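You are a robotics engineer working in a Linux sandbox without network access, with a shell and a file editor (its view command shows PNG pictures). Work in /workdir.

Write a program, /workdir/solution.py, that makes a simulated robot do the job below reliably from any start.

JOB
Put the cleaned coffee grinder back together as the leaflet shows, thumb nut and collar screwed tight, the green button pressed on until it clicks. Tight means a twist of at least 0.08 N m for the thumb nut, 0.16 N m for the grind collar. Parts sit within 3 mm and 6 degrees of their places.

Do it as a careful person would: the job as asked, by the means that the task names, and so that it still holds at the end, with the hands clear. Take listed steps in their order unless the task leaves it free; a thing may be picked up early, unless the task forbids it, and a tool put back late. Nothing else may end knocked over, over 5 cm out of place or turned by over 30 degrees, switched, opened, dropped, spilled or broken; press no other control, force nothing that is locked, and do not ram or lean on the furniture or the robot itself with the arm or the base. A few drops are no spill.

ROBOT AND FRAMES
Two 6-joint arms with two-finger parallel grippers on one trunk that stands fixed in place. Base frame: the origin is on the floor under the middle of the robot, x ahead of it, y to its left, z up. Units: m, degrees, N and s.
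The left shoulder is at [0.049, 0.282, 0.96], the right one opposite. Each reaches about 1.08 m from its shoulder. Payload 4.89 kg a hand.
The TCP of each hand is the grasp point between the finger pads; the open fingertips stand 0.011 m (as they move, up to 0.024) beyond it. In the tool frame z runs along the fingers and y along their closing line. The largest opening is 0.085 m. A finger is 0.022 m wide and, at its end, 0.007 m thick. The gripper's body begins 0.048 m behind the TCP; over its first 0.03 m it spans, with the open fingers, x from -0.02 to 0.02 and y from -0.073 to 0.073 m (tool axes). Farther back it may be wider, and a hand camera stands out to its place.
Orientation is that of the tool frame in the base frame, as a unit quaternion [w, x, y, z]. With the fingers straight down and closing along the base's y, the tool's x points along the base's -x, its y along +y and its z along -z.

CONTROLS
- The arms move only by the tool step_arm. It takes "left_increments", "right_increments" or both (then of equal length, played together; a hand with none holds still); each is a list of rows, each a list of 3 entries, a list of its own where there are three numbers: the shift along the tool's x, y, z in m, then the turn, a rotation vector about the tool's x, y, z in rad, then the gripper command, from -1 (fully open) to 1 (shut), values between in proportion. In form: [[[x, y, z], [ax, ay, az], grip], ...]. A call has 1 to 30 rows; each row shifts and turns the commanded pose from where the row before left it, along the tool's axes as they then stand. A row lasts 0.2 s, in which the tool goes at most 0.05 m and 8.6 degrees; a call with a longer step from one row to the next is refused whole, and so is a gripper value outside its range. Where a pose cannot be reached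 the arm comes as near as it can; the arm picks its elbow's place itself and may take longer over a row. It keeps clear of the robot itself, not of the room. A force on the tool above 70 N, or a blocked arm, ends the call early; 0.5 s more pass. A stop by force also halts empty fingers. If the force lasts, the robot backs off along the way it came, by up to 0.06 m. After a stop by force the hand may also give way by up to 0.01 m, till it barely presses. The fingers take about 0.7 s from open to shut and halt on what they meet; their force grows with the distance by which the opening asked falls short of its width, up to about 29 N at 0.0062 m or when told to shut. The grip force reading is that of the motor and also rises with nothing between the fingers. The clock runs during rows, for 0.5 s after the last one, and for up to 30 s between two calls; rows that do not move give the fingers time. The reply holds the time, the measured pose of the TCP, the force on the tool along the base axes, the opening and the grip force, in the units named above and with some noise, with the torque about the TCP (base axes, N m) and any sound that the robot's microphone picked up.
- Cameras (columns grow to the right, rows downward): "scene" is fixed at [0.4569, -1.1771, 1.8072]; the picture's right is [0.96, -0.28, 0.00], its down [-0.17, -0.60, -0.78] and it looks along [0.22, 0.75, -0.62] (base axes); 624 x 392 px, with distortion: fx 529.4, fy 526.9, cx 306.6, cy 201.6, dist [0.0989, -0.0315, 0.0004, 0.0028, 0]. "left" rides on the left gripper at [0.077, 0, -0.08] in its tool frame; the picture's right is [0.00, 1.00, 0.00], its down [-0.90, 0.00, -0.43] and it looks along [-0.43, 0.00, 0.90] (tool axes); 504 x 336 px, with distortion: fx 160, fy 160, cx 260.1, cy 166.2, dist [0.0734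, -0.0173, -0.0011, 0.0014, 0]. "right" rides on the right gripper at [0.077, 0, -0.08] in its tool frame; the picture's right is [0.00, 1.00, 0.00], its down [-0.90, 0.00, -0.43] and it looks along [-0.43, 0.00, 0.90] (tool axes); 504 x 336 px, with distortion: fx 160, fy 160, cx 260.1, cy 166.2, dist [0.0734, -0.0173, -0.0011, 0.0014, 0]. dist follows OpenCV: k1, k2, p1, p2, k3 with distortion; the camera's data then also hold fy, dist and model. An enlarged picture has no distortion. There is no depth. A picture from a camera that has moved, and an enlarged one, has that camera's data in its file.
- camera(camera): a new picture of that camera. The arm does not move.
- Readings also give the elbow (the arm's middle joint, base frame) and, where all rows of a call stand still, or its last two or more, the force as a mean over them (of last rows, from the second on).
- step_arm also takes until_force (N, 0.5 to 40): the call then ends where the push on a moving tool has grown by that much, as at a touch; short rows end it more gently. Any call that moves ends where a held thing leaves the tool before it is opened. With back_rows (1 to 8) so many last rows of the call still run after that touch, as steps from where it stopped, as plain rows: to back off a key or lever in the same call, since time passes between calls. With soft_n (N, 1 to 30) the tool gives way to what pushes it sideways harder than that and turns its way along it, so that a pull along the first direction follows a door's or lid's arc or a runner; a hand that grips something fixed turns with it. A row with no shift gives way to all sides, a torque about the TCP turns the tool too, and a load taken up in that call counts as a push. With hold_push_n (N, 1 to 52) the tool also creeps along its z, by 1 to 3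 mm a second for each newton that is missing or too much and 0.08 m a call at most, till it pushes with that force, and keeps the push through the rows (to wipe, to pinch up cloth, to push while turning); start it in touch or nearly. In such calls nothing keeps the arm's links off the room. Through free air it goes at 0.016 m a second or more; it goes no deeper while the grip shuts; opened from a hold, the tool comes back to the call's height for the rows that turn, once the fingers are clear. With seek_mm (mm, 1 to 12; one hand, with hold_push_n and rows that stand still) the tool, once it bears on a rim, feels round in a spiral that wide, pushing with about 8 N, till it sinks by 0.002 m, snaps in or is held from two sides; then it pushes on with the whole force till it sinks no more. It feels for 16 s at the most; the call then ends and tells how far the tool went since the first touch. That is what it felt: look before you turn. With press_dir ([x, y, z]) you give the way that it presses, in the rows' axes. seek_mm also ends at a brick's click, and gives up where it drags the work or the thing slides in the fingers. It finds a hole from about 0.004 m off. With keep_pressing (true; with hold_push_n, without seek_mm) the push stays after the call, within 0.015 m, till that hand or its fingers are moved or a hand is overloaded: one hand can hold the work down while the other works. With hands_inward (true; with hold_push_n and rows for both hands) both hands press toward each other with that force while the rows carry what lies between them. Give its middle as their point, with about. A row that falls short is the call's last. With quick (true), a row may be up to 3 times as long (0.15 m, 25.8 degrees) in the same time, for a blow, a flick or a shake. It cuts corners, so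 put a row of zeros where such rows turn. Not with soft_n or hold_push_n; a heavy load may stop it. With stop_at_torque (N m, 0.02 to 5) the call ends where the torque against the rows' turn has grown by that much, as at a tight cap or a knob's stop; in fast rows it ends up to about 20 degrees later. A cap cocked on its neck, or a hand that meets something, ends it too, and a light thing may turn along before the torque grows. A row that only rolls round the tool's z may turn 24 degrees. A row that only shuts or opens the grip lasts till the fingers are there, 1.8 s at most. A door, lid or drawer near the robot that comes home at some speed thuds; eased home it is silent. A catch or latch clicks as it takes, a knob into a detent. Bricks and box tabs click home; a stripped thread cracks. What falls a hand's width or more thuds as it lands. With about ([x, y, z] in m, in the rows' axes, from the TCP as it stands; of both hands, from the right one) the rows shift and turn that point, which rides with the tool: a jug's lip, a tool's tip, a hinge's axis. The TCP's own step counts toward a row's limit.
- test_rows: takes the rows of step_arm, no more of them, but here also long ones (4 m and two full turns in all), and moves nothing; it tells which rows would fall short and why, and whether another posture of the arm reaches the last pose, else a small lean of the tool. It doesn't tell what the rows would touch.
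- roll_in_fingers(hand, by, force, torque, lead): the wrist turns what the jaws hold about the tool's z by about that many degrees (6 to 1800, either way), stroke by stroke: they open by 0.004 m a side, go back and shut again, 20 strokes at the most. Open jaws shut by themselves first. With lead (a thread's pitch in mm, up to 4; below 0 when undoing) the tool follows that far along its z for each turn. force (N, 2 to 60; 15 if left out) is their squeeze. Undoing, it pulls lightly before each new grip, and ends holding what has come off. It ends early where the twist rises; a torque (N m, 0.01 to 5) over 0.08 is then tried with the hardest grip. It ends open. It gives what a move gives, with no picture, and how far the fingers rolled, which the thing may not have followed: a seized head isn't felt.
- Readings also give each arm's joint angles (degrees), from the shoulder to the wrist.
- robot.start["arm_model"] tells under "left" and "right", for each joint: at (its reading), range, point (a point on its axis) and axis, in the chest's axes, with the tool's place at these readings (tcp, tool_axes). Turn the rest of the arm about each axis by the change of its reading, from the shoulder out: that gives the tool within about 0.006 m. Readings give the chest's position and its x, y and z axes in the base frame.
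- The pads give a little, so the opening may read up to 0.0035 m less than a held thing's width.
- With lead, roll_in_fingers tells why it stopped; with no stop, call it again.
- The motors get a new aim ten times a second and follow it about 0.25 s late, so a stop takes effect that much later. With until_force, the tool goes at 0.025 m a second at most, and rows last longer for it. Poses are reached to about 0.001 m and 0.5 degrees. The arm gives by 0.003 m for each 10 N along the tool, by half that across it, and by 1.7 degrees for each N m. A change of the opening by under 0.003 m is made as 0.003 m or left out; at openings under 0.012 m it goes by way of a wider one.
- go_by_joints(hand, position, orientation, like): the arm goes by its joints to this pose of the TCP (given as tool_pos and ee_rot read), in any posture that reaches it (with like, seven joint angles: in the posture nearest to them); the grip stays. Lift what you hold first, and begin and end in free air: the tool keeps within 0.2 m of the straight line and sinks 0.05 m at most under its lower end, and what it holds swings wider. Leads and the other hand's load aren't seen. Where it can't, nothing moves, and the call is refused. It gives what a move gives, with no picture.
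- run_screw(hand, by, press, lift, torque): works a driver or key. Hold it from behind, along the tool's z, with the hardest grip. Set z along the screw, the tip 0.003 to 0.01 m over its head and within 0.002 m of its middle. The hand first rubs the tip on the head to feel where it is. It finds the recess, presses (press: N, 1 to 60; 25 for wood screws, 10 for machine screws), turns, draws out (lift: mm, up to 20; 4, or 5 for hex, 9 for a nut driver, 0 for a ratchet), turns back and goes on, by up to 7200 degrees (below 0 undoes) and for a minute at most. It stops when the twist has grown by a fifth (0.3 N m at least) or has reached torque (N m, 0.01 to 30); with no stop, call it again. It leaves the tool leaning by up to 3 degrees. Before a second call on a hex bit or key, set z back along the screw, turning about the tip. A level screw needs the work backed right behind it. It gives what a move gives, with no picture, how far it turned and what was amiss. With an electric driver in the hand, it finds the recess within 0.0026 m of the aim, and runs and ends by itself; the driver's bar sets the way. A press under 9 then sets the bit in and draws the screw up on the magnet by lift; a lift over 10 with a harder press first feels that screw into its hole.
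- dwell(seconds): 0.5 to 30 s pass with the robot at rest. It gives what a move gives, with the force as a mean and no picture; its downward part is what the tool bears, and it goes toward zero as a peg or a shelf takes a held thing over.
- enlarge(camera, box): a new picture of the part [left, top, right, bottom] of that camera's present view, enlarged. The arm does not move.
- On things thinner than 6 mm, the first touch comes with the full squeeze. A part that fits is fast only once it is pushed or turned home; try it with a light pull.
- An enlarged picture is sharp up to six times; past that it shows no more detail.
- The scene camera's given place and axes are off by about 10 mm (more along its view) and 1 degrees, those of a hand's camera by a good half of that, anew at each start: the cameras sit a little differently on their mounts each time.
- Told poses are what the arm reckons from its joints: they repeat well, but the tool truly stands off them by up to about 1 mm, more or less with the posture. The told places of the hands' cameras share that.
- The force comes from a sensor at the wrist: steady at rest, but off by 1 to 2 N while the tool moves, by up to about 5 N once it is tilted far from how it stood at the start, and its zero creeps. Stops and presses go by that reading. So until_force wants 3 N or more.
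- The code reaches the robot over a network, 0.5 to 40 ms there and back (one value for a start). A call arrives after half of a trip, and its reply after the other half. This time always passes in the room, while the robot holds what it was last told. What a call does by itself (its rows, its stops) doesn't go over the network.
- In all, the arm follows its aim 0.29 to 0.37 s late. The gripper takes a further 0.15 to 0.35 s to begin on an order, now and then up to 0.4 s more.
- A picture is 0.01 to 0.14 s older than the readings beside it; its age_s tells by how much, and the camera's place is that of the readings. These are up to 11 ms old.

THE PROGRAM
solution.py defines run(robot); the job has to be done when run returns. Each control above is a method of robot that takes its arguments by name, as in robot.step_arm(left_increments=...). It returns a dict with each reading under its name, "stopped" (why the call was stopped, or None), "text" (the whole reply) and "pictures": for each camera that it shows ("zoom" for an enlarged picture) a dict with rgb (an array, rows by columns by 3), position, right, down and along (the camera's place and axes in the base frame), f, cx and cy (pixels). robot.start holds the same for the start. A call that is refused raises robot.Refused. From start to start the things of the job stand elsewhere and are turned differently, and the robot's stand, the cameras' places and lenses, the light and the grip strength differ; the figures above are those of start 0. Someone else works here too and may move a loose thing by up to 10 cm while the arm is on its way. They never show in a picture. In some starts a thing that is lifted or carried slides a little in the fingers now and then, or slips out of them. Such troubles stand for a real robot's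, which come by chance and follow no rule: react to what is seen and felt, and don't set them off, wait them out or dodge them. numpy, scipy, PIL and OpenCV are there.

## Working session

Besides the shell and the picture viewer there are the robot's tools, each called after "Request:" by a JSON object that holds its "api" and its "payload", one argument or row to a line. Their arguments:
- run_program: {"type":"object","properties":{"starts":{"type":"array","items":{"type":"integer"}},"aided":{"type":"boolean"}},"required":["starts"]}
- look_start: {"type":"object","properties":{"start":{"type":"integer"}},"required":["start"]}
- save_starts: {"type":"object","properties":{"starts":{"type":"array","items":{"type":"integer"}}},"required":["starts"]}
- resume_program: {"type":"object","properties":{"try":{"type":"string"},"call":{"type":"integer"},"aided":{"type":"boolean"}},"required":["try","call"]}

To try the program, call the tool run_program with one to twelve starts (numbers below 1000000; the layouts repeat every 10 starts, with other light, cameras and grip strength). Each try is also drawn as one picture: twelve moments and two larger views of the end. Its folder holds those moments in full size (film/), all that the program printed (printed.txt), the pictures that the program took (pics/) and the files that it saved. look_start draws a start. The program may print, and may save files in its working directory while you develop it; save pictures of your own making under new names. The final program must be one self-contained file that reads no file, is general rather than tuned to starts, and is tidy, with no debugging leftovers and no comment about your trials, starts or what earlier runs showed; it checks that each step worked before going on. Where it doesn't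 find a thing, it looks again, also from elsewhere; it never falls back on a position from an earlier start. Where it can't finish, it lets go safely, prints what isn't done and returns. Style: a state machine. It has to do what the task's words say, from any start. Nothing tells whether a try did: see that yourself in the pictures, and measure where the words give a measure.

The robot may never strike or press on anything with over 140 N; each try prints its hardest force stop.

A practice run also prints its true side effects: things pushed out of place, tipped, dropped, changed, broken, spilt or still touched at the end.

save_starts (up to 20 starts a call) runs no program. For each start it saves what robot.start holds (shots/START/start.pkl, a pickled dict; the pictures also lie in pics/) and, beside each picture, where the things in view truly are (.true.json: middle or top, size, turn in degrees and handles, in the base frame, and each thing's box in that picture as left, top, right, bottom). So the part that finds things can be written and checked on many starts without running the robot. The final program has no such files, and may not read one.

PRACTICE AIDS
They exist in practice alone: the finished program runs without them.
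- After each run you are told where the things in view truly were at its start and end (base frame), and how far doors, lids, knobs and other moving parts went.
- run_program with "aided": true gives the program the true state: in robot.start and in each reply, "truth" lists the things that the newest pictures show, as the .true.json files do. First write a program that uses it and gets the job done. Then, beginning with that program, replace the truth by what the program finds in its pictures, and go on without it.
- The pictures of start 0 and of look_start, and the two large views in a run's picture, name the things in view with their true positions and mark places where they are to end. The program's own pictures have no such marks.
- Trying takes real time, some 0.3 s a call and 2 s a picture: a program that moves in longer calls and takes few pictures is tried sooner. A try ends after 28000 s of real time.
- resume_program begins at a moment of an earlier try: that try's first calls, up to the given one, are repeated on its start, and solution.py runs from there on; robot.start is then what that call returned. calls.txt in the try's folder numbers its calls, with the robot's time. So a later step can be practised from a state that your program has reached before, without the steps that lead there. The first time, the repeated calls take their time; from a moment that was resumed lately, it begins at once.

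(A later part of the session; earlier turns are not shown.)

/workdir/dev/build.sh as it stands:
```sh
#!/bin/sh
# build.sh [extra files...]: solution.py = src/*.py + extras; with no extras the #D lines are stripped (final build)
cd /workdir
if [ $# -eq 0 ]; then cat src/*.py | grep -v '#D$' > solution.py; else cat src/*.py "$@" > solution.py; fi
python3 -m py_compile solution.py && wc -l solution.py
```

```bash
cd /workdir && cat src/60_job.py
```

```text
# ---------------------------------------------------------------- the job

# Where the hands look from, one after the other: distance ahead, distance to either side, lean.
STANCES = ((0.72, 0.28, 15), (0.62, 0.45, 5), (0.75, 0.19, 15), (0.6, 0.2, 10))
MOST_VISITS = 14


class State(Enum):
    CALIBRATE = auto()
    SURVEY = auto()
    SEARCH = auto()
    MAKE_ROOM = auto()
    NEXT_PART = auto()
    INSPECT = auto()
    PLAN = auto()
    APPROACH = auto()
    GRASP = auto()
    CARRY = auto()
    SET_DOWN = auto()
    ALIGN = auto()
    SLIDE_IN = auto()
    SEAT = auto()
    RELEASE = auto()
    CHECK = auto()
    NUDGE = auto()
    PRESS = auto()
    SCREW = auto()
    RECOVER = auto()
    FINISH = auto()
    GIVE_UP = auto()
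    DONE = auto()


class Trouble(Exception):
    """A step did not go as planned."""


class Assembly:
    """The state machine. Each state is the method of its name, which returns the next state."""

    def __init__(self, robot):
        self.robot = robot
        self.arms = [Arm(robot, "left"), Arm(robot, "right")]
        self.room, self.middle = Room(), 0.0
        self.part = self.move = self.load = self.target = self.let_go_at = None
        self.troubled = False   # something has gone wrong since the last survey
        self.felt = False       # the part was felt to come to rest on its seat
        self.fast = False       # it has been pressed or screwed home
        self.turned = 0         # how far it has been screwed down
        self.upset = set()      # the parts that may have fallen over
        self.hunts = Counter()  # how often each has been looked for as a fallen one
        self.visits = Counter()

    def run(self, state=State.CALIBRATE):
        while state is not State.DONE:
            self.visits[state, self.part] += 1
            if self.visits[state, self.part] > MOST_VISITS:
                state = State.GIVE_UP
            state = self.attempt(getattr(self, state.name.lower())) or State.RECOVER

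    def attempt(self, action, *arguments):
        """What the action returns, or None if it runs into trouble."""
        try:
            return action(*arguments)
        except Exception as trouble:
            if not isinstance(trouble, (Trouble, self.robot.Refused)): raise  #D
            print(f"{self.part.name if self.part else 'grinder'}: {trouble}")
            return None

    # -- helpers

    @property
    def arm(self):
        return self.move.arm

    @property
    def arms_by_choice(self):
        return sorted(self.arms, key=lambda arm: arm is not self.arm)

    @property
    def station(self):
        part, move = self.part, self.move
        return loose_station(part, move.grip, move.spot, False) if move.spot else self.room.seat_station(part, move.grip)

    @property
    def goal(self):
        """The tool's pose with the held part at its target."""
        return self.target @ self.load.frame.inverse()

    @property
    def shortfall(self):
        """From the target to the held part, in the grinder's axes and in mm."""
        return ((self.arm.pose @ self.load.frame).p - self.target.p) @ self.room.grinder.R / MM

    def near_seat(self, frame):
        return np.linalg.norm((self.part.middle(frame) - self.room.seat(self.part).p) * LEVEL) < 0.04

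    def get_clear(self, arm, opening, load=None):
        """Eases the hand to the nearest pose that leaves room for the opening. Returns that pose."""
        clear = Planner(arm, self.room).way_out(arm.pose, opening, load)
        if np.linalg.norm(clear.p - arm.pose.p) > MM:
            print(" way out", (clear.p - arm.pose.p) / MM)  #D
            arm.go(clear, 0.005, until_force=8)
        return clear

    def travel(self, arm, goal, wary=False):
        """Takes the hand to a pose. It feels its way among the loose parts, and over the last stretch if wary."""
        load = self.load if self.load and arm is self.arm else None
        planner = Planner(arm, self.room)
        way = planner.route(self.get_clear(arm, arm.opening, load), goal, arm.opening, load)
        if way is None or not arm.reaches(way):
            raise Trouble("there is no free way for the arm")
        brisk = way[:-1] if wary else way
        high = max((i + 1 for i, pose in enumerate(brisk) if pose.p[2] > planner.floor(arm.opening, load) - 0.02), default=0)
        stopped = high and arm.follow(way[:high], rest=2)
        stopped = stopped or way[high:] and arm.follow(way[high:], rest=2, until_force=10)
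        if load:
            self.feel_load()
        if stopped:
            raise Trouble(stopped)

    def park(self, keep=None):
        for arm in self.arms:
            goal = Frame(np.array([0.48, 0.5 * arm.outward, 1.2]), tool_axes(15 * arm.outward, 0))
            if arm is not keep and np.linalg.norm(goal.p - arm.pose.p) > 0.02:
                self.travel(arm, goal)

    def reach(self, arm, goal, opening):
        """Gets the other arm out of the way, and takes the empty hand to a pose with its fingers so far apart."""
        self.park(arm)
        self.get_clear(arm, max(opening, arm.opening))
        arm.set_fingers(opening)
        self.travel(arm, goal)

    def take_stance(self, state):
        ahead, aside, lean = STANCES[(self.visits[state, self.part] - 1) % len(STANCES)]
        if any(arm.pose.p[2] < 1.18 for arm in self.arms) and self.room.grinder:
            self.park()
        goals = {arm: Frame(np.array([ahead, self.middle + aside * arm.outward, 1.19]), tool_axes(0, lean))
                 for arm in self.arms}
        for arm in sorted(goals, key=lambda arm: (arm.pose.p[1] - goals[arm].p[1]) * arm.outward):
            if np.linalg.norm(goals[arm].p - arm.pose.p) > 0.05:
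                arm.go(goals[arm], TRAVEL_STEP, rest=2)
            if arm.grip > -1:
                arm.set_fingers(FULL_OPENING)

    def feel_load(self):
        if not self.arm.holding:
            raise Trouble("it slipped out of the fingers")

    def look_at(self, arm, part, frame, radius=None):
        return arm.look(part.middle(frame), radius or 1.3 * part.extent + 0.02, self.room.solids(part))

    def look_for(self, parts, views, places):
        """Takes a closer look at the likeliest spots in each arm's views, and notes the parts found there."""
        loose, tries = self.room.loose, Counter()
        seen = [(score, arm, part, frame) for arm, view in views for part in parts
                for score, frame in sightings(view, part, places, 2 * MM) if score > SIGHTING_SCORE]
        for _, arm, part, frame in sorted(seen, key=lambda sighting: -sighting[0]):
            vacant = all(np.linalg.norm(frame.p - loose[other].p) > max(part.radius, other.radius) for other in loose)
            if vacant and part not in loose and tries[part] < 4:
                tries[part] += 1
                frame = locate_loose(self.look_at(arm, part, frame), part, frame)
                if frame:
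                    loose[part] = frame

    def look_for_fallen(self, part, views):
        """Takes a closer look wherever the counter is not bare, and notes where the part most likely lies."""
        room, tried, found = self.room, [], []
        places = room.places((0.8, self.middle), 0.35, 0.75, 5 * MM)
        seen = [(score, arm, place) for arm, view in views for score, place in odd_places(view, part, places, room.solids())]
        ledges = room.grinder.out(np.array(LEDGES) * MM)
        seen += [(0, min(self.arms, key=lambda arm: np.linalg.norm(arm.pose.p - place)), place) for place in ledges]
        for _, arm, place in sorted(seen, key=lambda sighting: -sighting[0]):
            if all(np.linalg.norm(place - other) > 0.02 for other in tried):
                tried.append(place)
                view = self.look_at(arm, part, Frame(place), 2 * part.extent + 0.03)
                found.append(locate_fallen([view], part, place, 0.6 * part.extent + 0.015))
                if found[-1][1] > CLEAR_SUPPORT:
                    break
        frame, score = max(found, key=lambda result: result[1])
        self.hunts[part] += 1
        if score > (CLEAR_SUPPORT if self.hunts[part] <= len(STANCES) else FAIR_SUPPORT):
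            room.loose[part] = frame
            self.upset.add(part)

    def look_from_aside(self, frame, views):
        """Takes a hand to where it sees the part well, and otherwise than in the views. Returns its arm."""
        options = {arm: Planner(arm, self.room, self.part).lookout(self.part, frame, views) for arm in self.arms}
        arm = min(options, key=lambda arm: options[arm][0] + 3 * np.linalg.norm(arm.pose.p - frame.p))
        self.park(arm)
        self.travel(arm, options[arm][1])
        arm.set_fingers(FULL_OPENING)
        return arm

    def see_load(self):
        """Measures how the part sits in the fingers. Returns whether it has stayed where it was."""
        part, before = self.part, self.load.frame
        self.load.squash = 0.9 * max(1 - self.arm.opening / (2 * part.radius), 0) * bool(self.move.grip.squash)
        view = self.arm.look_in_hand(part.middle(before), 1.3 * part.extent + 0.016)
        frame, quality = locate_in_fingers(view, self.load)
        change = before.inverse() @ frame
        print(" in hand", (frame.p - before.p) / MM, round(change.tilt, 1), round(quality, 2))  #D
        if quality < POOR_FIT:
            raise Trouble("it is not seen in the fingers")
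        self.load.frame = frame
        return bool(np.linalg.norm(change.p) < 3 * MM and change.tilt < 3)

    def choose_target(self):
        """Picks the spin at which the held part is best put down. Returns whether there is one."""
        arm, station, grasp = self.arm, self.station, self.load.frame.inverse()
        planner, targets = Planner(arm, self.room), spins(station.frame, SPINS)
        costs = planner.station_costs(station, self.move.grip, grasp)
        costs += planner.swing_costs([arm.pose @ self.load.frame], targets, grasp)[0]
        if station.keyed:
            costs[SPINS % 180 != 0] = np.inf
        self.target = targets[costs.argmin()]
        return np.isfinite(costs.min())

    def choose_spot(self):
        """Picks a bare spot for the held part, other than the last one tried. Returns whether there is one."""
        part, tried = self.part, self.move.spot or Frame()
        held = self.arm.pose @ self.load.frame
        for like, place, yaw in itertools.product((tried, held), self.room.free_spots(part), range(0, 360, 45)):
            self.move.spot = part.resting(place, like.tilt, yaw)
            if np.linalg.norm(tried.p - place) > 0.1 and self.choose_target():
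                return True
        return False

    def lower_and_let_go(self):
        arm = self.arm
        arm.shift((self.room.counter - arm.pose.p[2]) * UP, 0.003, until_force=4)
        self.load = None
        arm.set_fingers(self.move.grip.wide)
        arm.shift(loose_station(self.part, self.move.grip, self.target, False).track[-1], 0.01)

    def carry_aside(self):
        if self.choose_spot():
            self.travel(self.arm, self.goal.shifted(self.station.track[-1]))

    def see_grinder(self, arm):
        """Measures the grinder's place anew from where the hand is."""
        room = self.room
        blockers = [part.solid(frame) for part, frame in room.loose.items()]
        if self.load:
            blockers.append(self.load.solid(arm.pose))
        seat = room.seat(self.part).p
        views = [arm.look((seat + room.grinder.out((0.02, 0, 0.12))) / 2, 0.12, blockers),
                 arm.look(seat, self.part.radius + 0.025, blockers)]
        frame, _ = best_shift(views, room.edges, room.grinder, level_shifts(6 * MM, 0.5 * MM), 0.5 * MM)
        frame, quality = fit_edges(views, room.edges, frame, (3, 3, 0.5, 0, 0, 2))
        print(" grinder", (frame.p - room.grinder.p) / MM, round(frame.yaw - room.grinder.yaw, 2), round(quality, 2))  #D
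        shift = frame.p - room.grinder.p
        if quality < (POOR_FIT if np.linalg.norm(shift) < 2 * MM else FAIR_FIT):
            raise Trouble("the grinder is not where it was")
        room.grinder = frame.shifted(-shift * UP * ramp(quality, GOOD_FIT, CLEAR_FIT))

    # -- states

    def calibrate(self):
        views = [View(picture, told_camera(picture)) for picture in self.robot.start["pictures"].values()]
        near = spot_red_housing(views, COUNTER_HEIGHT)
        self.middle = 0 if near is None else near[1]
        self.take_stance(State.CALIBRATE)
        return State.SURVEY if all([arm.calibrate() for arm in self.arms]) else State.CALIBRATE

    def survey(self):
        room = self.room
        self.take_stance(State.SURVEY)
        wide = [arm.look() for arm in self.arms]
        near = spot_red_housing(wide, COUNTER_HEIGHT)
        if near is None:
            return State.SURVEY
        grinder = find_grinder([arm.look(near + 0.1 * UP, 0.18) for arm in self.arms], near, room.edges, room.grinder)
        if not grinder:
            return State.SURVEY
        print("grinder", grinder.p / MM, grinder.yaw)  #D
        room.grinder, self.middle, self.troubled = grinder, grinder.p[1], False
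        room.leaflet, room.wall = room.leaflet or find_leaflet(wide, grinder), room.wall or find_wall(wide, grinder)
        del self.visits[State.SURVEY, self.part], self.visits[State.SEARCH, self.part]
        return State.SEARCH

    def search(self):
        room, stances = self.room, self.visits[State.SEARCH, self.part]
        if self.hunts[self.part] >= 3 * len(STANCES):
            return State.GIVE_UP
        self.take_stance(State.SEARCH)
        known, room.loose = room.loose, room.loose if stances > 1 else {}
        tiles = [(arm, arm.look(np.array([x, arm.pose.p[1] + y, room.counter]), 0.16, room.solids()))
                 for arm in self.arms for x in (0.66, 0.93) for y in (-0.17, 0.17)]
        self.look_for(room.missing, tiles, room.places((0.8, self.middle), 0.35, 0.75))
        room.loose = {**known, **room.loose}
        if self.part in room.missing:
            self.look_for_fallen(self.part, tiles)
        print("missing", [p.name for p in room.missing])  #D
        if room.missing and stances < len(STANCES):
            return State.SEARCH
        if self.move and self.move.part in room.missing and self.move.part is self.part:
            return State.CHECK
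        return State.NEXT_PART if self.part else State.MAKE_ROOM

    def make_room(self):
        room = self.room
        move = plan_slide(room, self.arms)
        if not move.arm or self.visits[State.MAKE_ROOM, self.part] > 3:
            return State.NEXT_PART
        arm, hold = move.arm, room.grinder @ move.grasp
        print(" slide", arm.side, (move.spot.p - room.grinder.p) / MM, move.spot.yaw - room.grinder.yaw, move.cost)  #D
        self.reach(arm, hold.shifted(SLIDE_HOVER * UP), move.grip.wide)
        if not arm.go(hold, 0.005, until_force=6):
            arm.set_fingers(0)
            arm.bear_on(UP, 11)
            way = [frame @ move.grasp for frame in slide(room.grinder, move.spot, 28)]
< truncated lines 316-343 >
...side(frame, views), part, frame, 1.5 * part.extent + 0.03))
            loose[part], score = locate_fallen(views, part, place, part.extent)
            print(" truly", (part.middle(loose[part]) - true_thing(self).get("centre", 0)) / MM, true_thing(self).get("tilt"))  #D
            if score < FAIR_SUPPORT:
                del loose[part]
                return State.SEARCH
        if loose[part].upright:
            self.upset.discard(part)
        return State.PLAN

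    def plan(self):
        room = self.room
        move = plan_move(room, self.arms, self.part)
        move = move if move.arm else plan_clearing(room, self.arms, self.part)
        if not move.arm and GASKET not in room.fitted and not self.visits[State.MAKE_ROOM, self.part]:
            return State.MAKE_ROOM
        if not move.arm:
            del room.loose[self.part]
            raise Trouble("no hand can take it to its seat")
        self.move, self.part = move, move.part
        print("====", self.part.name, self.arm.side, tool_angles(room.loose[self.part] @ move.grasp), move.grip.width, move.grip.lean, round(move.cost, 2), move.spot and (move.spot.p, round(move.spot.tilt)))  #D
        return State.APPROACH

    def approach(self):
        arm, part, move, room = self.arm, self.part, self.move, self.room
        before = room.loose[part]
        hover = loose_station(part, move.grip, before, True).track[-1]
        self.reach(arm, (before @ move.grasp).shifted(hover), move.grip.wide)
        frame = locate_loose(self.look_at(arm, part, before), part, before)
        if not frame and self.near_seat(before):
            return State.CHECK
        if not frame:
            del room.loose[part]
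            self.look_for([part], [(arm, self.look_at(arm, part, before, 0.15))], room.places(before.p, 0.13, 0.13))
            return State.NEXT_PART
        room.loose[part] = frame
        moved = np.linalg.norm(frame.p - before.p) > 5 * MM or np.abs(frame.R - before.R).max() > 0.07
        return State.PLAN if moved else State.GRASP

    def grasp(self):
        arm, part, grip = self.arm, self.part, self.move.grip
        frame = self.room.loose[part]
        goal, hover = frame @ self.move.grasp, loose_station(part, grip, frame, True).track[-1]
        arm.go(goal, 0.005, goal.shifted(hover), rest=1, until_force=6)
        if np.linalg.norm(arm.pose.p - goal.p) > 3 * MM:
            arm.go(goal.shifted(hover), 0.01)
            raise Trouble("the hand met something on its way down")
        if grip.height < 1 and frame.p[2] < self.room.counter + 3 * MM:
            growth = fingertip_reach(grip.width * MM) - fingertip_reach(grip.wide)
            arm.shift(-(growth + 4 * MM) * UP, MM, until_force=3)
            print(" counter", (arm.pose.p - goal.p) / MM, arm.force)  #D
            arm.shift(-growth * arm.pose.R[2, 2] * UP)
        arm.set_fingers(*np.linspace(grip.width + grip.squash + 3, grip.width, 5) * MM if grip.squash else [0])
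        print(" width", arm.opening, arm.read("grasp_force"), arm.force, (arm.pose.p - goal.p) / MM)  #D
        load, self.felt = Load(part, arm.pose.inverse() @ frame), False
        caught = arm.holding and arm.opening < grip.slack - 4 * MM
        stuck = caught and arm.shift(hover, 0.005, rest=1, until_force=10) and arm.holding
        self.fast = bool(stuck and not part.pitch)
        if stuck or not caught or not arm.holding:
            self.room.misses[grip] += 1
            self.upset.add(part)
            arm.set_fingers(grip.wide)
            arm.go(goal.shifted(hover), 0.01, rest=2)
            return State.NEXT_PART if not self.near_seat(frame) else State.SCREW if stuck and part.pitch else State.CHECK
        self.turned = 0
        self.load = load
        del self.room.loose[part]
        return State.CARRY

    def carry(self):
        arm = self.arm
        if not self.choose_target():
            raise Trouble("it cannot be put down as it is held")
        hover = self.goal.shifted(self.station.track[-1])
        self.travel(arm, hover if self.move.spot else Planner(arm, self.room).vantage(hover, arm.opening, self.load))
        return State.SET_DOWN if self.move.spot else State.ALIGN

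    def set_down(self):
        arm = self.arm
        unmoved = self.attempt(self.see_load)
        if unmoved is False:
            return State.CARRY
        touched = arm.go(self.goal.shifted((5 + self.move.grip.drop) * MM * UP), 0.004, until_force=4)
        if touched and unmoved and self.attempt(self.see_load):
            raise Trouble("something stands on the spot meant for it")
        self.room.loose[self.part] = self.target
        self.lower_and_let_go()
        return State.NEXT_PART

    def align(self):
        before = self.room.grinder
        self.see_grinder(self.arm)
        self.target = self.room.grinder @ before.inverse() @ self.target
        if not self.see_load():
            return State.CARRY
        self.travel(self.arm, self.goal.shifted(self.station.track[-1]), wary=True)
        return State.SLIDE_IN if self.part is CUP else State.SEAT

    def slide_in(self):
        """Slides the cup between the rails until it touches the housing, then back to its place."""
        arm, front = self.arm, self.room.grinder.R[:, 0]
        hover, start = arm.pose, self.goal.shifted((CUP_SLIDE * front + 2 * UP) * MM)
        if not arm.go(start, 0.003, until_force=5):
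            arm.go(start.shifted(-(CUP_SLIDE + 7) * MM * front), 0.0015, start, until_force=4)
            print(" in", self.shortfall)  #D
            self.feel_load()
            if self.shortfall[0] < 6:
                arm.shift(3 * MM * front, rest=1)
                self.felt = bool(arm.shift(-6 * MM * UP, 0.001, until_force=4))
                print(" down", self.shortfall)  #D
                return State.RELEASE
            arm.go(start, 0.003, until_force=8)
        arm.go(hover, 0.005, until_force=8)
        return State.CARRY

    def seat(self):
        """Lowers the part until it rests, or as far as the fingers can follow it."""
        arm, part, release = self.arm, self.part, self.move.grip.release
        rest, width, hover = release + part.proud, arm.opening, self.goal.shifted(self.station.track[-1])
        limit = rest + (9 if release else 2.5)
        touched = arm.go(self.goal.shifted((release or rest - 4) * MM * UP), 0.003 if part is GUARD else 0.002, hover, until_force=5)
        print(" down", self.shortfall, arm.force)  #D
        if self.shortfall[2] > limit and arm.holding:
            arm.bear_on(-UP, 6, seek_mm=3)
            print(" sought", self.shortfall, arm.force)  #D
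        if not arm.holding or abs(arm.opening - width) > 4 * MM:
            self.upset.add(part)
            return State.RELEASE
        if self.shortfall[2] < limit:
            self.felt = bool(touched and not release)
            return State.RELEASE
        if arm.shift((hover.p - arm.pose.p) * UP, 0.004, until_force=15):
            return State.RELEASE
        if self.station.keyed:
            tries = self.visits[State.SEAT, part]
            self.load.frame = spins(self.load.frame, [4 * tries * (-1) ** tries])[0]
        return State.CARRY

    def release(self):
        arm, part = self.arm, self.part
        away = self.goal.shifted(self.station.track[2])
        self.load, self.room.loose[part] = None, self.room.seat(part).shifted(part.proud * MM * UP)
        arm.set_fingers(self.move.grip.slack)
        arm.shift(max(away.p[2] - arm.pose.p[2], 0) * UP, 0.008, rest=2)
        self.let_go_at = arm.pose
        return State.CHECK

    def check(self):
        """Looks whether the part sits in its place, if need be from two sides."""
        arm, part, room, views = self.arm, self.part, self.room, []
        for again in (False, True):
            if again or part in room.missing:
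                arm = self.look_from_aside(room.seat(part), views)
                self.attempt(self.see_grinder, arm)
            place = room.seat(part).shifted((0 if self.fast else part.proud) * MM * UP)
            views.append(self.look_at(arm, part, place))
            frame, quality = locate_on_seat(views, part, place, FAIR_FIT if self.felt else GOOD_FIT)
            print(" sits", place.into(frame.p) / MM, round(frame.tilt, 1), round(quality, 2), self.felt)  #D
            seen = quality > (POOR_FIT if self.felt and again else FAIR_FIT)
            if seen and np.linalg.norm(frame.p - place.p) < 3 * MM and frame.tilt < 5:
                room.loose[part] = place
                if part.proud and not self.fast:
                    return State.SCREW if part.pitch else State.PRESS
                room.fitted += (part,)
                del room.loose[part]
                self.felt = self.fast = False
                return State.NEXT_PART
        frame = frame if seen else part in self.upset and locate_perched(views, part, room.seat(part))
        if not frame:
            room.loose.pop(part, None)
            raise Trouble("it is not on its seat")
        room.loose[part] = frame
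        cocked = self.move.grip.squash and frame.upright and self.visits[State.NUDGE, part] < 6
        return State.NUDGE if cocked else State.NEXT_PART

    def nudge(self):
        """Draws a soft part that lies cocked back over its seat, pressing lightly with a fingertip on either side."""
        arm, part, move = self.arm, self.part, self.move
        frame, seat = self.room.loose[part], self.room.seat(part)
        astray = (part.middle(frame) - seat.p) * LEVEL
        hover, touch = self.let_go_at.shifted(astray), seat.shifted(part.height * UP) @ move.grasp
        self.reach(arm, hover, move.grip.width * MM)
        arm.shift((touch.p - hover.p - 2 * MM) * UP, 0.002, until_force=3)
        start = arm.pose.shifted(-MM * UP)
        arm.go(start.shifted(-astray - 0.02 * frame.R[:, 2] * LEVEL - MM * UP), 0.0007, start, rest=2, until_force=7)
        print(" nudge", (arm.pose.p - start.p) / MM, arm.force)  #D
        arm.shift((hover.p - arm.pose.p) * UP, 0.008)
        arm.set_fingers(move.grip.slack)
        return State.CHECK

    def press(self):
        """Presses the button on with the shut fingertips, harder and harder until it clicks."""
        arm, pose = plan_press(self.room, self.arms_by_choice, self.part)
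        if not arm:
            raise Trouble("no hand can press it")
        print(" press with", arm.side, tool_angles(pose))  #D
        self.move.arm = arm
        self.reach(arm, pose.shifted(0.015 * UP), 0)
        arm.sounds = ""
        arm.go(pose.shifted(-4 * MM * UP), 0.003, until_force=4)
        for force in (18, 28, 40, 52):
            arm.bear_on(-UP, force)
            print(" press", (arm.pose.p - pose.p) / MM, arm.force)  #D
            self.fast = self.felt = "snap" in arm.sounds or "click" in arm.sounds
            if self.fast:
                break
        arm.go(pose.shifted(TOUCH_HOVER * UP), 0.008)
        arm.set_fingers(self.move.grip.slack)
        return State.CHECK if self.fast else State.NEXT_PART

    def screw(self):
        """Turns the part down its thread, stroke by stroke, until it is tight."""
        part, room, slack = self.part, self.room, self.move.grip.slack
        arm, stroke = plan_stroke(room, self.arms_by_choice, part)
        if not arm:
            raise Trouble("no hand can turn it")
        self.move.arm, before = arm, room.grinder
        print(" stroke", arm.side, len(stroke), tool_angles(stroke[0]))  #D
        self.reach(arm, stroke[0].shifted(0.035 * UP), slack)
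        self.see_grinder(arm)
        axis, stroke = room.grinder.p, [frame.shifted(-before.p) for frame in stroke]
        if arm.go(stroke[0].shifted(axis), 0.005, until_force=6):
            raise Trouble("the hand met something on its way down")
        needed, sweep = 360 * part.proud / part.pitch, (len(stroke) - 1) * TURN_STEP
        most = max(needed, self.turned) + 1000
        while self.turned < most and not self.fast:
            arm.set_fingers(0)
            start, step = arm.pose, TURN_STEP if self.turned + sweep < needed - 150 else TURN_STEP / 2
            stopped = arm.follow([start.swung(axis, -angle).shifted(-(0.3 + part.pitch * angle / 360) * MM * UP)
                                  for angle in np.arange(step, sweep + 1, step)], stop_at_torque=part.torque + 0.04)
            done = (tool_angles(start)[0] - tool_angles(arm.pose)[0] + 20) % 360 - 20
            self.turned, strain = self.turned + done, arm.force
            print(" turned", round(self.turned), arm.force, arm.read("wrist_torque")[2], arm.opening)  #D
            arm.set_fingers(slack)
            axis = axis + (strain - arm.force) * LEVEL * ARM_GIVE / 2
            arm.follow([frame.shifted(axis) for frame in stroke[max(0, round(done / TURN_STEP))::-1]], rest=1)
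            self.fast = self.felt = bool(stopped and self.tighten(axis))
        room.grinder = Frame(axis, room.grinder.R)
        arm.shift(0.035 * UP, 0.008, rest=2)
        return State.CHECK if self.fast else State.NEXT_PART

    def tighten(self, axis):
        """Turns on in small steps, till the twist stays high or a firm stop comes. Returns whether the part is tight."""
        arm, snug = self.arm, 1.5 * self.part.torque
        start, idle, twists, tight = arm.pose, arm.steady_twist(axis), [0], False
        arm.set_fingers(0)
        while not tight and len(twists) < (55 if max(twists) > 0.85 * snug else 20):
            arm.follow([arm.pose.swung(axis, -0.8)], rest=2)
            twists.append(arm.twist(axis) - idle)
            print(round(twists[-1], 2), end=" ")  #D
            firm = twists[-1] > snug + 0.08 and arm.steady_twist(axis) - idle > snug + 0.05
            tight = firm or sum(twist > snug for twist in twists) >= 10
        arm.set_fingers(self.move.grip.slack)
        arm.go(start, rest=1)
        return tight

    def recover(self):
        """Has what is held put aside, and then everything looked over anew."""
        self.troubled = True
        self.upset.add(self.part)
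        if self.move:
            self.room.misses[self.move.grip] += 1
        if not self.load:
            return State.SURVEY
        self.arm.follow([], rest=4)
        if self.arm.holding and self.choose_spot():
            return State.CARRY
        if self.arm.holding:
            self.lower_and_let_go()
        elif not self.move.spot and np.hypot(*self.shortfall[:2]) < 15:
            return State.RELEASE
        self.load = None
        return State.SURVEY

    def give_up(self):
        if self.load:
            self.attempt(self.carry_aside)
            self.attempt(self.lower_and_let_go)
        return State.FINISH

    def finish(self):
        if self.room.grinder:
            self.attempt(self.park)
        left = [part.name for part in LEAFLET_ORDER if part not in self.room.fitted]
        print(f"Not done: still to be fitted are {', '.join(left)}." if left else "The grinder is put together.")
        return State.DONE


def run(robot):
    Assembly(robot).run()
```

```bash
cd /workdir && awk '/==== thumb nut/,/==== ring/' runs/071_start191/log.txt | cut -c1-260 | head -50
```

```text
[128] next_part [128] plan ==== thumb nut right [-127.5   10.     0. ] 19 -10 0.1 None
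[128] approach  seen thumb nut [ 0.44 -0.06] 0.88
[133] grasp  width 0.0187 44.1 [ 0.08  0.4  -0.19] [-0.05  0.27 -0.08]
[136] carry [138] align  grinder [ 0.14 -0.04 -0.02] -0.08 0.83
 in hand [ 0.31 -0.03 -1.09] 0.0 0.8
[143] seat    [144] stop: row 12 (right hand): touch
 down [-0.43 -0.31  7.12] [-0.1  0.7  0. ]
[144] release [146] check  sits [-0.37 -0.24  1.46] 0.0 0.89 True
    truth xy [-0.01 -0.4 ] z [186. 200.] tilt 0 yaw 114 body [0.789, -0.059] -92.0
[147] screw  stroke right 19 [ 95.04 -20.    -0.  ]
 grinder [0.05 0.06 0.23] 0.2 0.88
 turned 135 [ 4.2 -4.   0.6] 0.06 0.018
   [160] stop: row 14 (right hand): the torque grew by the amount asked
 turned 229 [ 1.2 -0.2 -0.8] -0.01 0.0184
-0.01 0.02 0.01 0.02 0.02 0.01 0.03 0.05 0.03 0.03 0.03 0.03 0.02 0.03 0.0 0.01 0.0 0.0 0.0  turned 364 [3.4 1.1 0.2] 0.04 0.0184
 turned 499 [4.  1.4 0.5] 0.04 0.0187
   [197] stop: row 13 (right hand): the torque grew by the amount asked
 turned 591 [ 1.2 -1.3 -0.6] 0.01 0.0187
0.03 0.04 0.01 0.02 0.02 0.01 0.01 0.02 0.03 -0.0 0.02 0.01 0.02 0.01 -0.01 0.02 -0.0 -0.01 0.01  turned 726 [ 1.5 -2.1  0.6] 0.04 0.0187
   [230] stop: row 11 (right hand): the torque grew by the amount asked
 turned 800 [ 1.  -0.3 -0.6] -0.01 0.0184
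0.0 0.02 0.01 0.0 0.02 -0.01 0.0 -0.01 -0.02 -0.01 -0.01 -0.01 -0.02 -0.04 -0.02 0.01 -0.02 0.03 0.02  turned 934 [-4.  -3.4  1.8] 0.02 0.0187
 turned 1069 [-3.  -0.9  0. ] 0.03 0.0184
 turned 1205 [-0.1  2.4  0.3] 0.04 0.0184
   [271] stop: row 16 (right hand): the torque grew by the amount asked
 turned 1309 [ 1.7 -2.4 -0.2] 0.01 0.0187
-0.01 0.0 0.0 0.01 0.01 0.01 0.01 -0.0 -0.0 0.02 -0.0 -0.01 0.02 0.03 -0.01 0.01 -0.01 -0.0 0.01    [300] stop: row 15 (right hand): the torque grew by the amount asked
 turned 1415 [ 1.6 -1.8  0.3] 0.03 0.018
0.02 0.04 0.03 0.03 0.01 0.02 0.03 -0.02 0.03 0.04 0.04 0.05 0.04 0.05 0.05 0.04 0.05 0.05 0.06    [329] stop: row 13 (right hand): the torque grew by the amount asked
 turned 1503 [ 2.8 -0.9  0. ] -0.01 0.0187
0.0 -0.02 -0.0 -0.0 0.01 0.0 0.01 0.02 -0.01 -0.01 -0.0 -0.01 -0.02 -0.01 0.02 0.03 0.01 0.01 -0.01    [358] stop: row 12 (right hand): the torque grew by the amount asked
 turned 1587 [ 2.3 -1.  -0.4] 0.0 0.0187
0.02 0.02 0.02 0.02 0.02 0.04 0.02 0.01 0.02 0.02 0.04 0.02 0.01 0.02 0.02 -0.0 0.02 0.01 -0.0    [387] stop: row 13 (right hand): the torque grew by the amount asked
 turned 1679 [ 2.5 -0.3  0.7] -0.02 0.0184
0.02 -0.05 -0.01 -0.01 0.01 0.0 0.01 0.0 0.0 -0.01 0.01 0.0 -0.02 0.0 -0.01 0.0 0.0 0.0 0.01    [416] stop: row 15 (right hand): the torque grew by the amount asked
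 turned 1785 [ 0.8 -1.3 -0.2] 0.01 0.018
0.01 0.0 0.0 -0.02 -0.01 -0.02 0.01 0.01 -0.01 -0.01 0.01 0.03 0.01 0.01 0.01 0.01 -0.02 -0.01 -0.01    [445] stop: row 11 (right hand): the torque grew by the amount asked
 turned 1858 [ 1.1  0.7 -0.3] -0.04 0.0187
0.01 0.02 0.02 0.05 0.04 0.04 0.04 0.02 0.04 0.04 0.03 0.03 0.02 0.02 0.03 0.03 0.03 0.05 0.02    [474] stop: row 18 (right hand): the torque grew by the amount asked
 turned 1992 [ 2.  -1.  -0.1] -0.06 0.0184
0.09 0.11 0.11 0.11 0.13 0.13 0.14 0.15 0.15 0.14 0.12 0.15 0.18 0.15 0.17 [498] check  sits [-0.09  0.32  0.8 ] 0.0 0.89 True
    truth xy [-0.01 -0.4 ] z [180. 194.] tilt 0 yaw 118 body [0.789, -0.059] -92.0
[499] next_part [499] plan ==== ring burr left [129.2  20.    0. ] 42.5 -20 0.52 None
```

```bash
cd /workdir && dev/build.sh && cp solution.py keep/v072.py && mkdir -p keep/v072 && cp src/* keep/v072/ && grep -n -i "truth\|pickle\|open(\|#D\|true_thing" solution.py; grep -n "print(" solution.py; python3 -m pyflakes solution.py 2>/dev/null | head; head -30 solution.py
```

```text
2161 solution.py
1621:            print(f"{self.part.name if self.part else 'grinder'}: {trouble}")
2156:        print(f"Not done: still to be fitted are {', '.join(left)}." if left else "The grinder is put together.")
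"""Puts the coffee grinder together in the order of its leaflet.

The hand cameras are calibrated on the fingers, the counter is surveyed, and then a
state machine takes each part through: plan, approach, grasp, carry, align, seat, check.
Lengths are in metres, angles in degrees; tables of dimensions are in millimetres.
"""
import itertools
from collections import Counter
from dataclasses import dataclass, field, replace
from enum import Enum, auto

import cv2
import numpy as np
from scipy.optimize import least_squares
from scipy.spatial import KDTree
from scipy.spatial.transform import Rotation

MM = 1e-3
UP, LEVEL = np.array([0.0, 0.0, 1.0]), np.array([1.0, 1.0, 0.0])
COUNTER_HEIGHT, COUNTER_DEPTH = 0.822, 0.423
FULL_OPENING = 0.085
SIGHTING_SCORE, POOR_FIT, FAIR_FIT, CLEAR_FIT, GOOD_FIT = 0.15, 0.33, 0.45, 0.6, 0.86
FAIR_SUPPORT, PERCHED_SUPPORT, CLEAR_SUPPORT = 0.27, 0.42, 0.5
TRAVEL_STEP, TURN_STEP = 0.04, 7.5
MOST_FOLD = 53  # of the wrist to either side; beyond it the camera meets the arm
LEANS = (0, -10, 10, -20, 20, -30, 30, -40, 40)
SPINS = np.arange(0, 360, TURN_STEP)
ARM_GIVE, MODEL_ERROR = 0.15 * MM, 0.3 * MM
```

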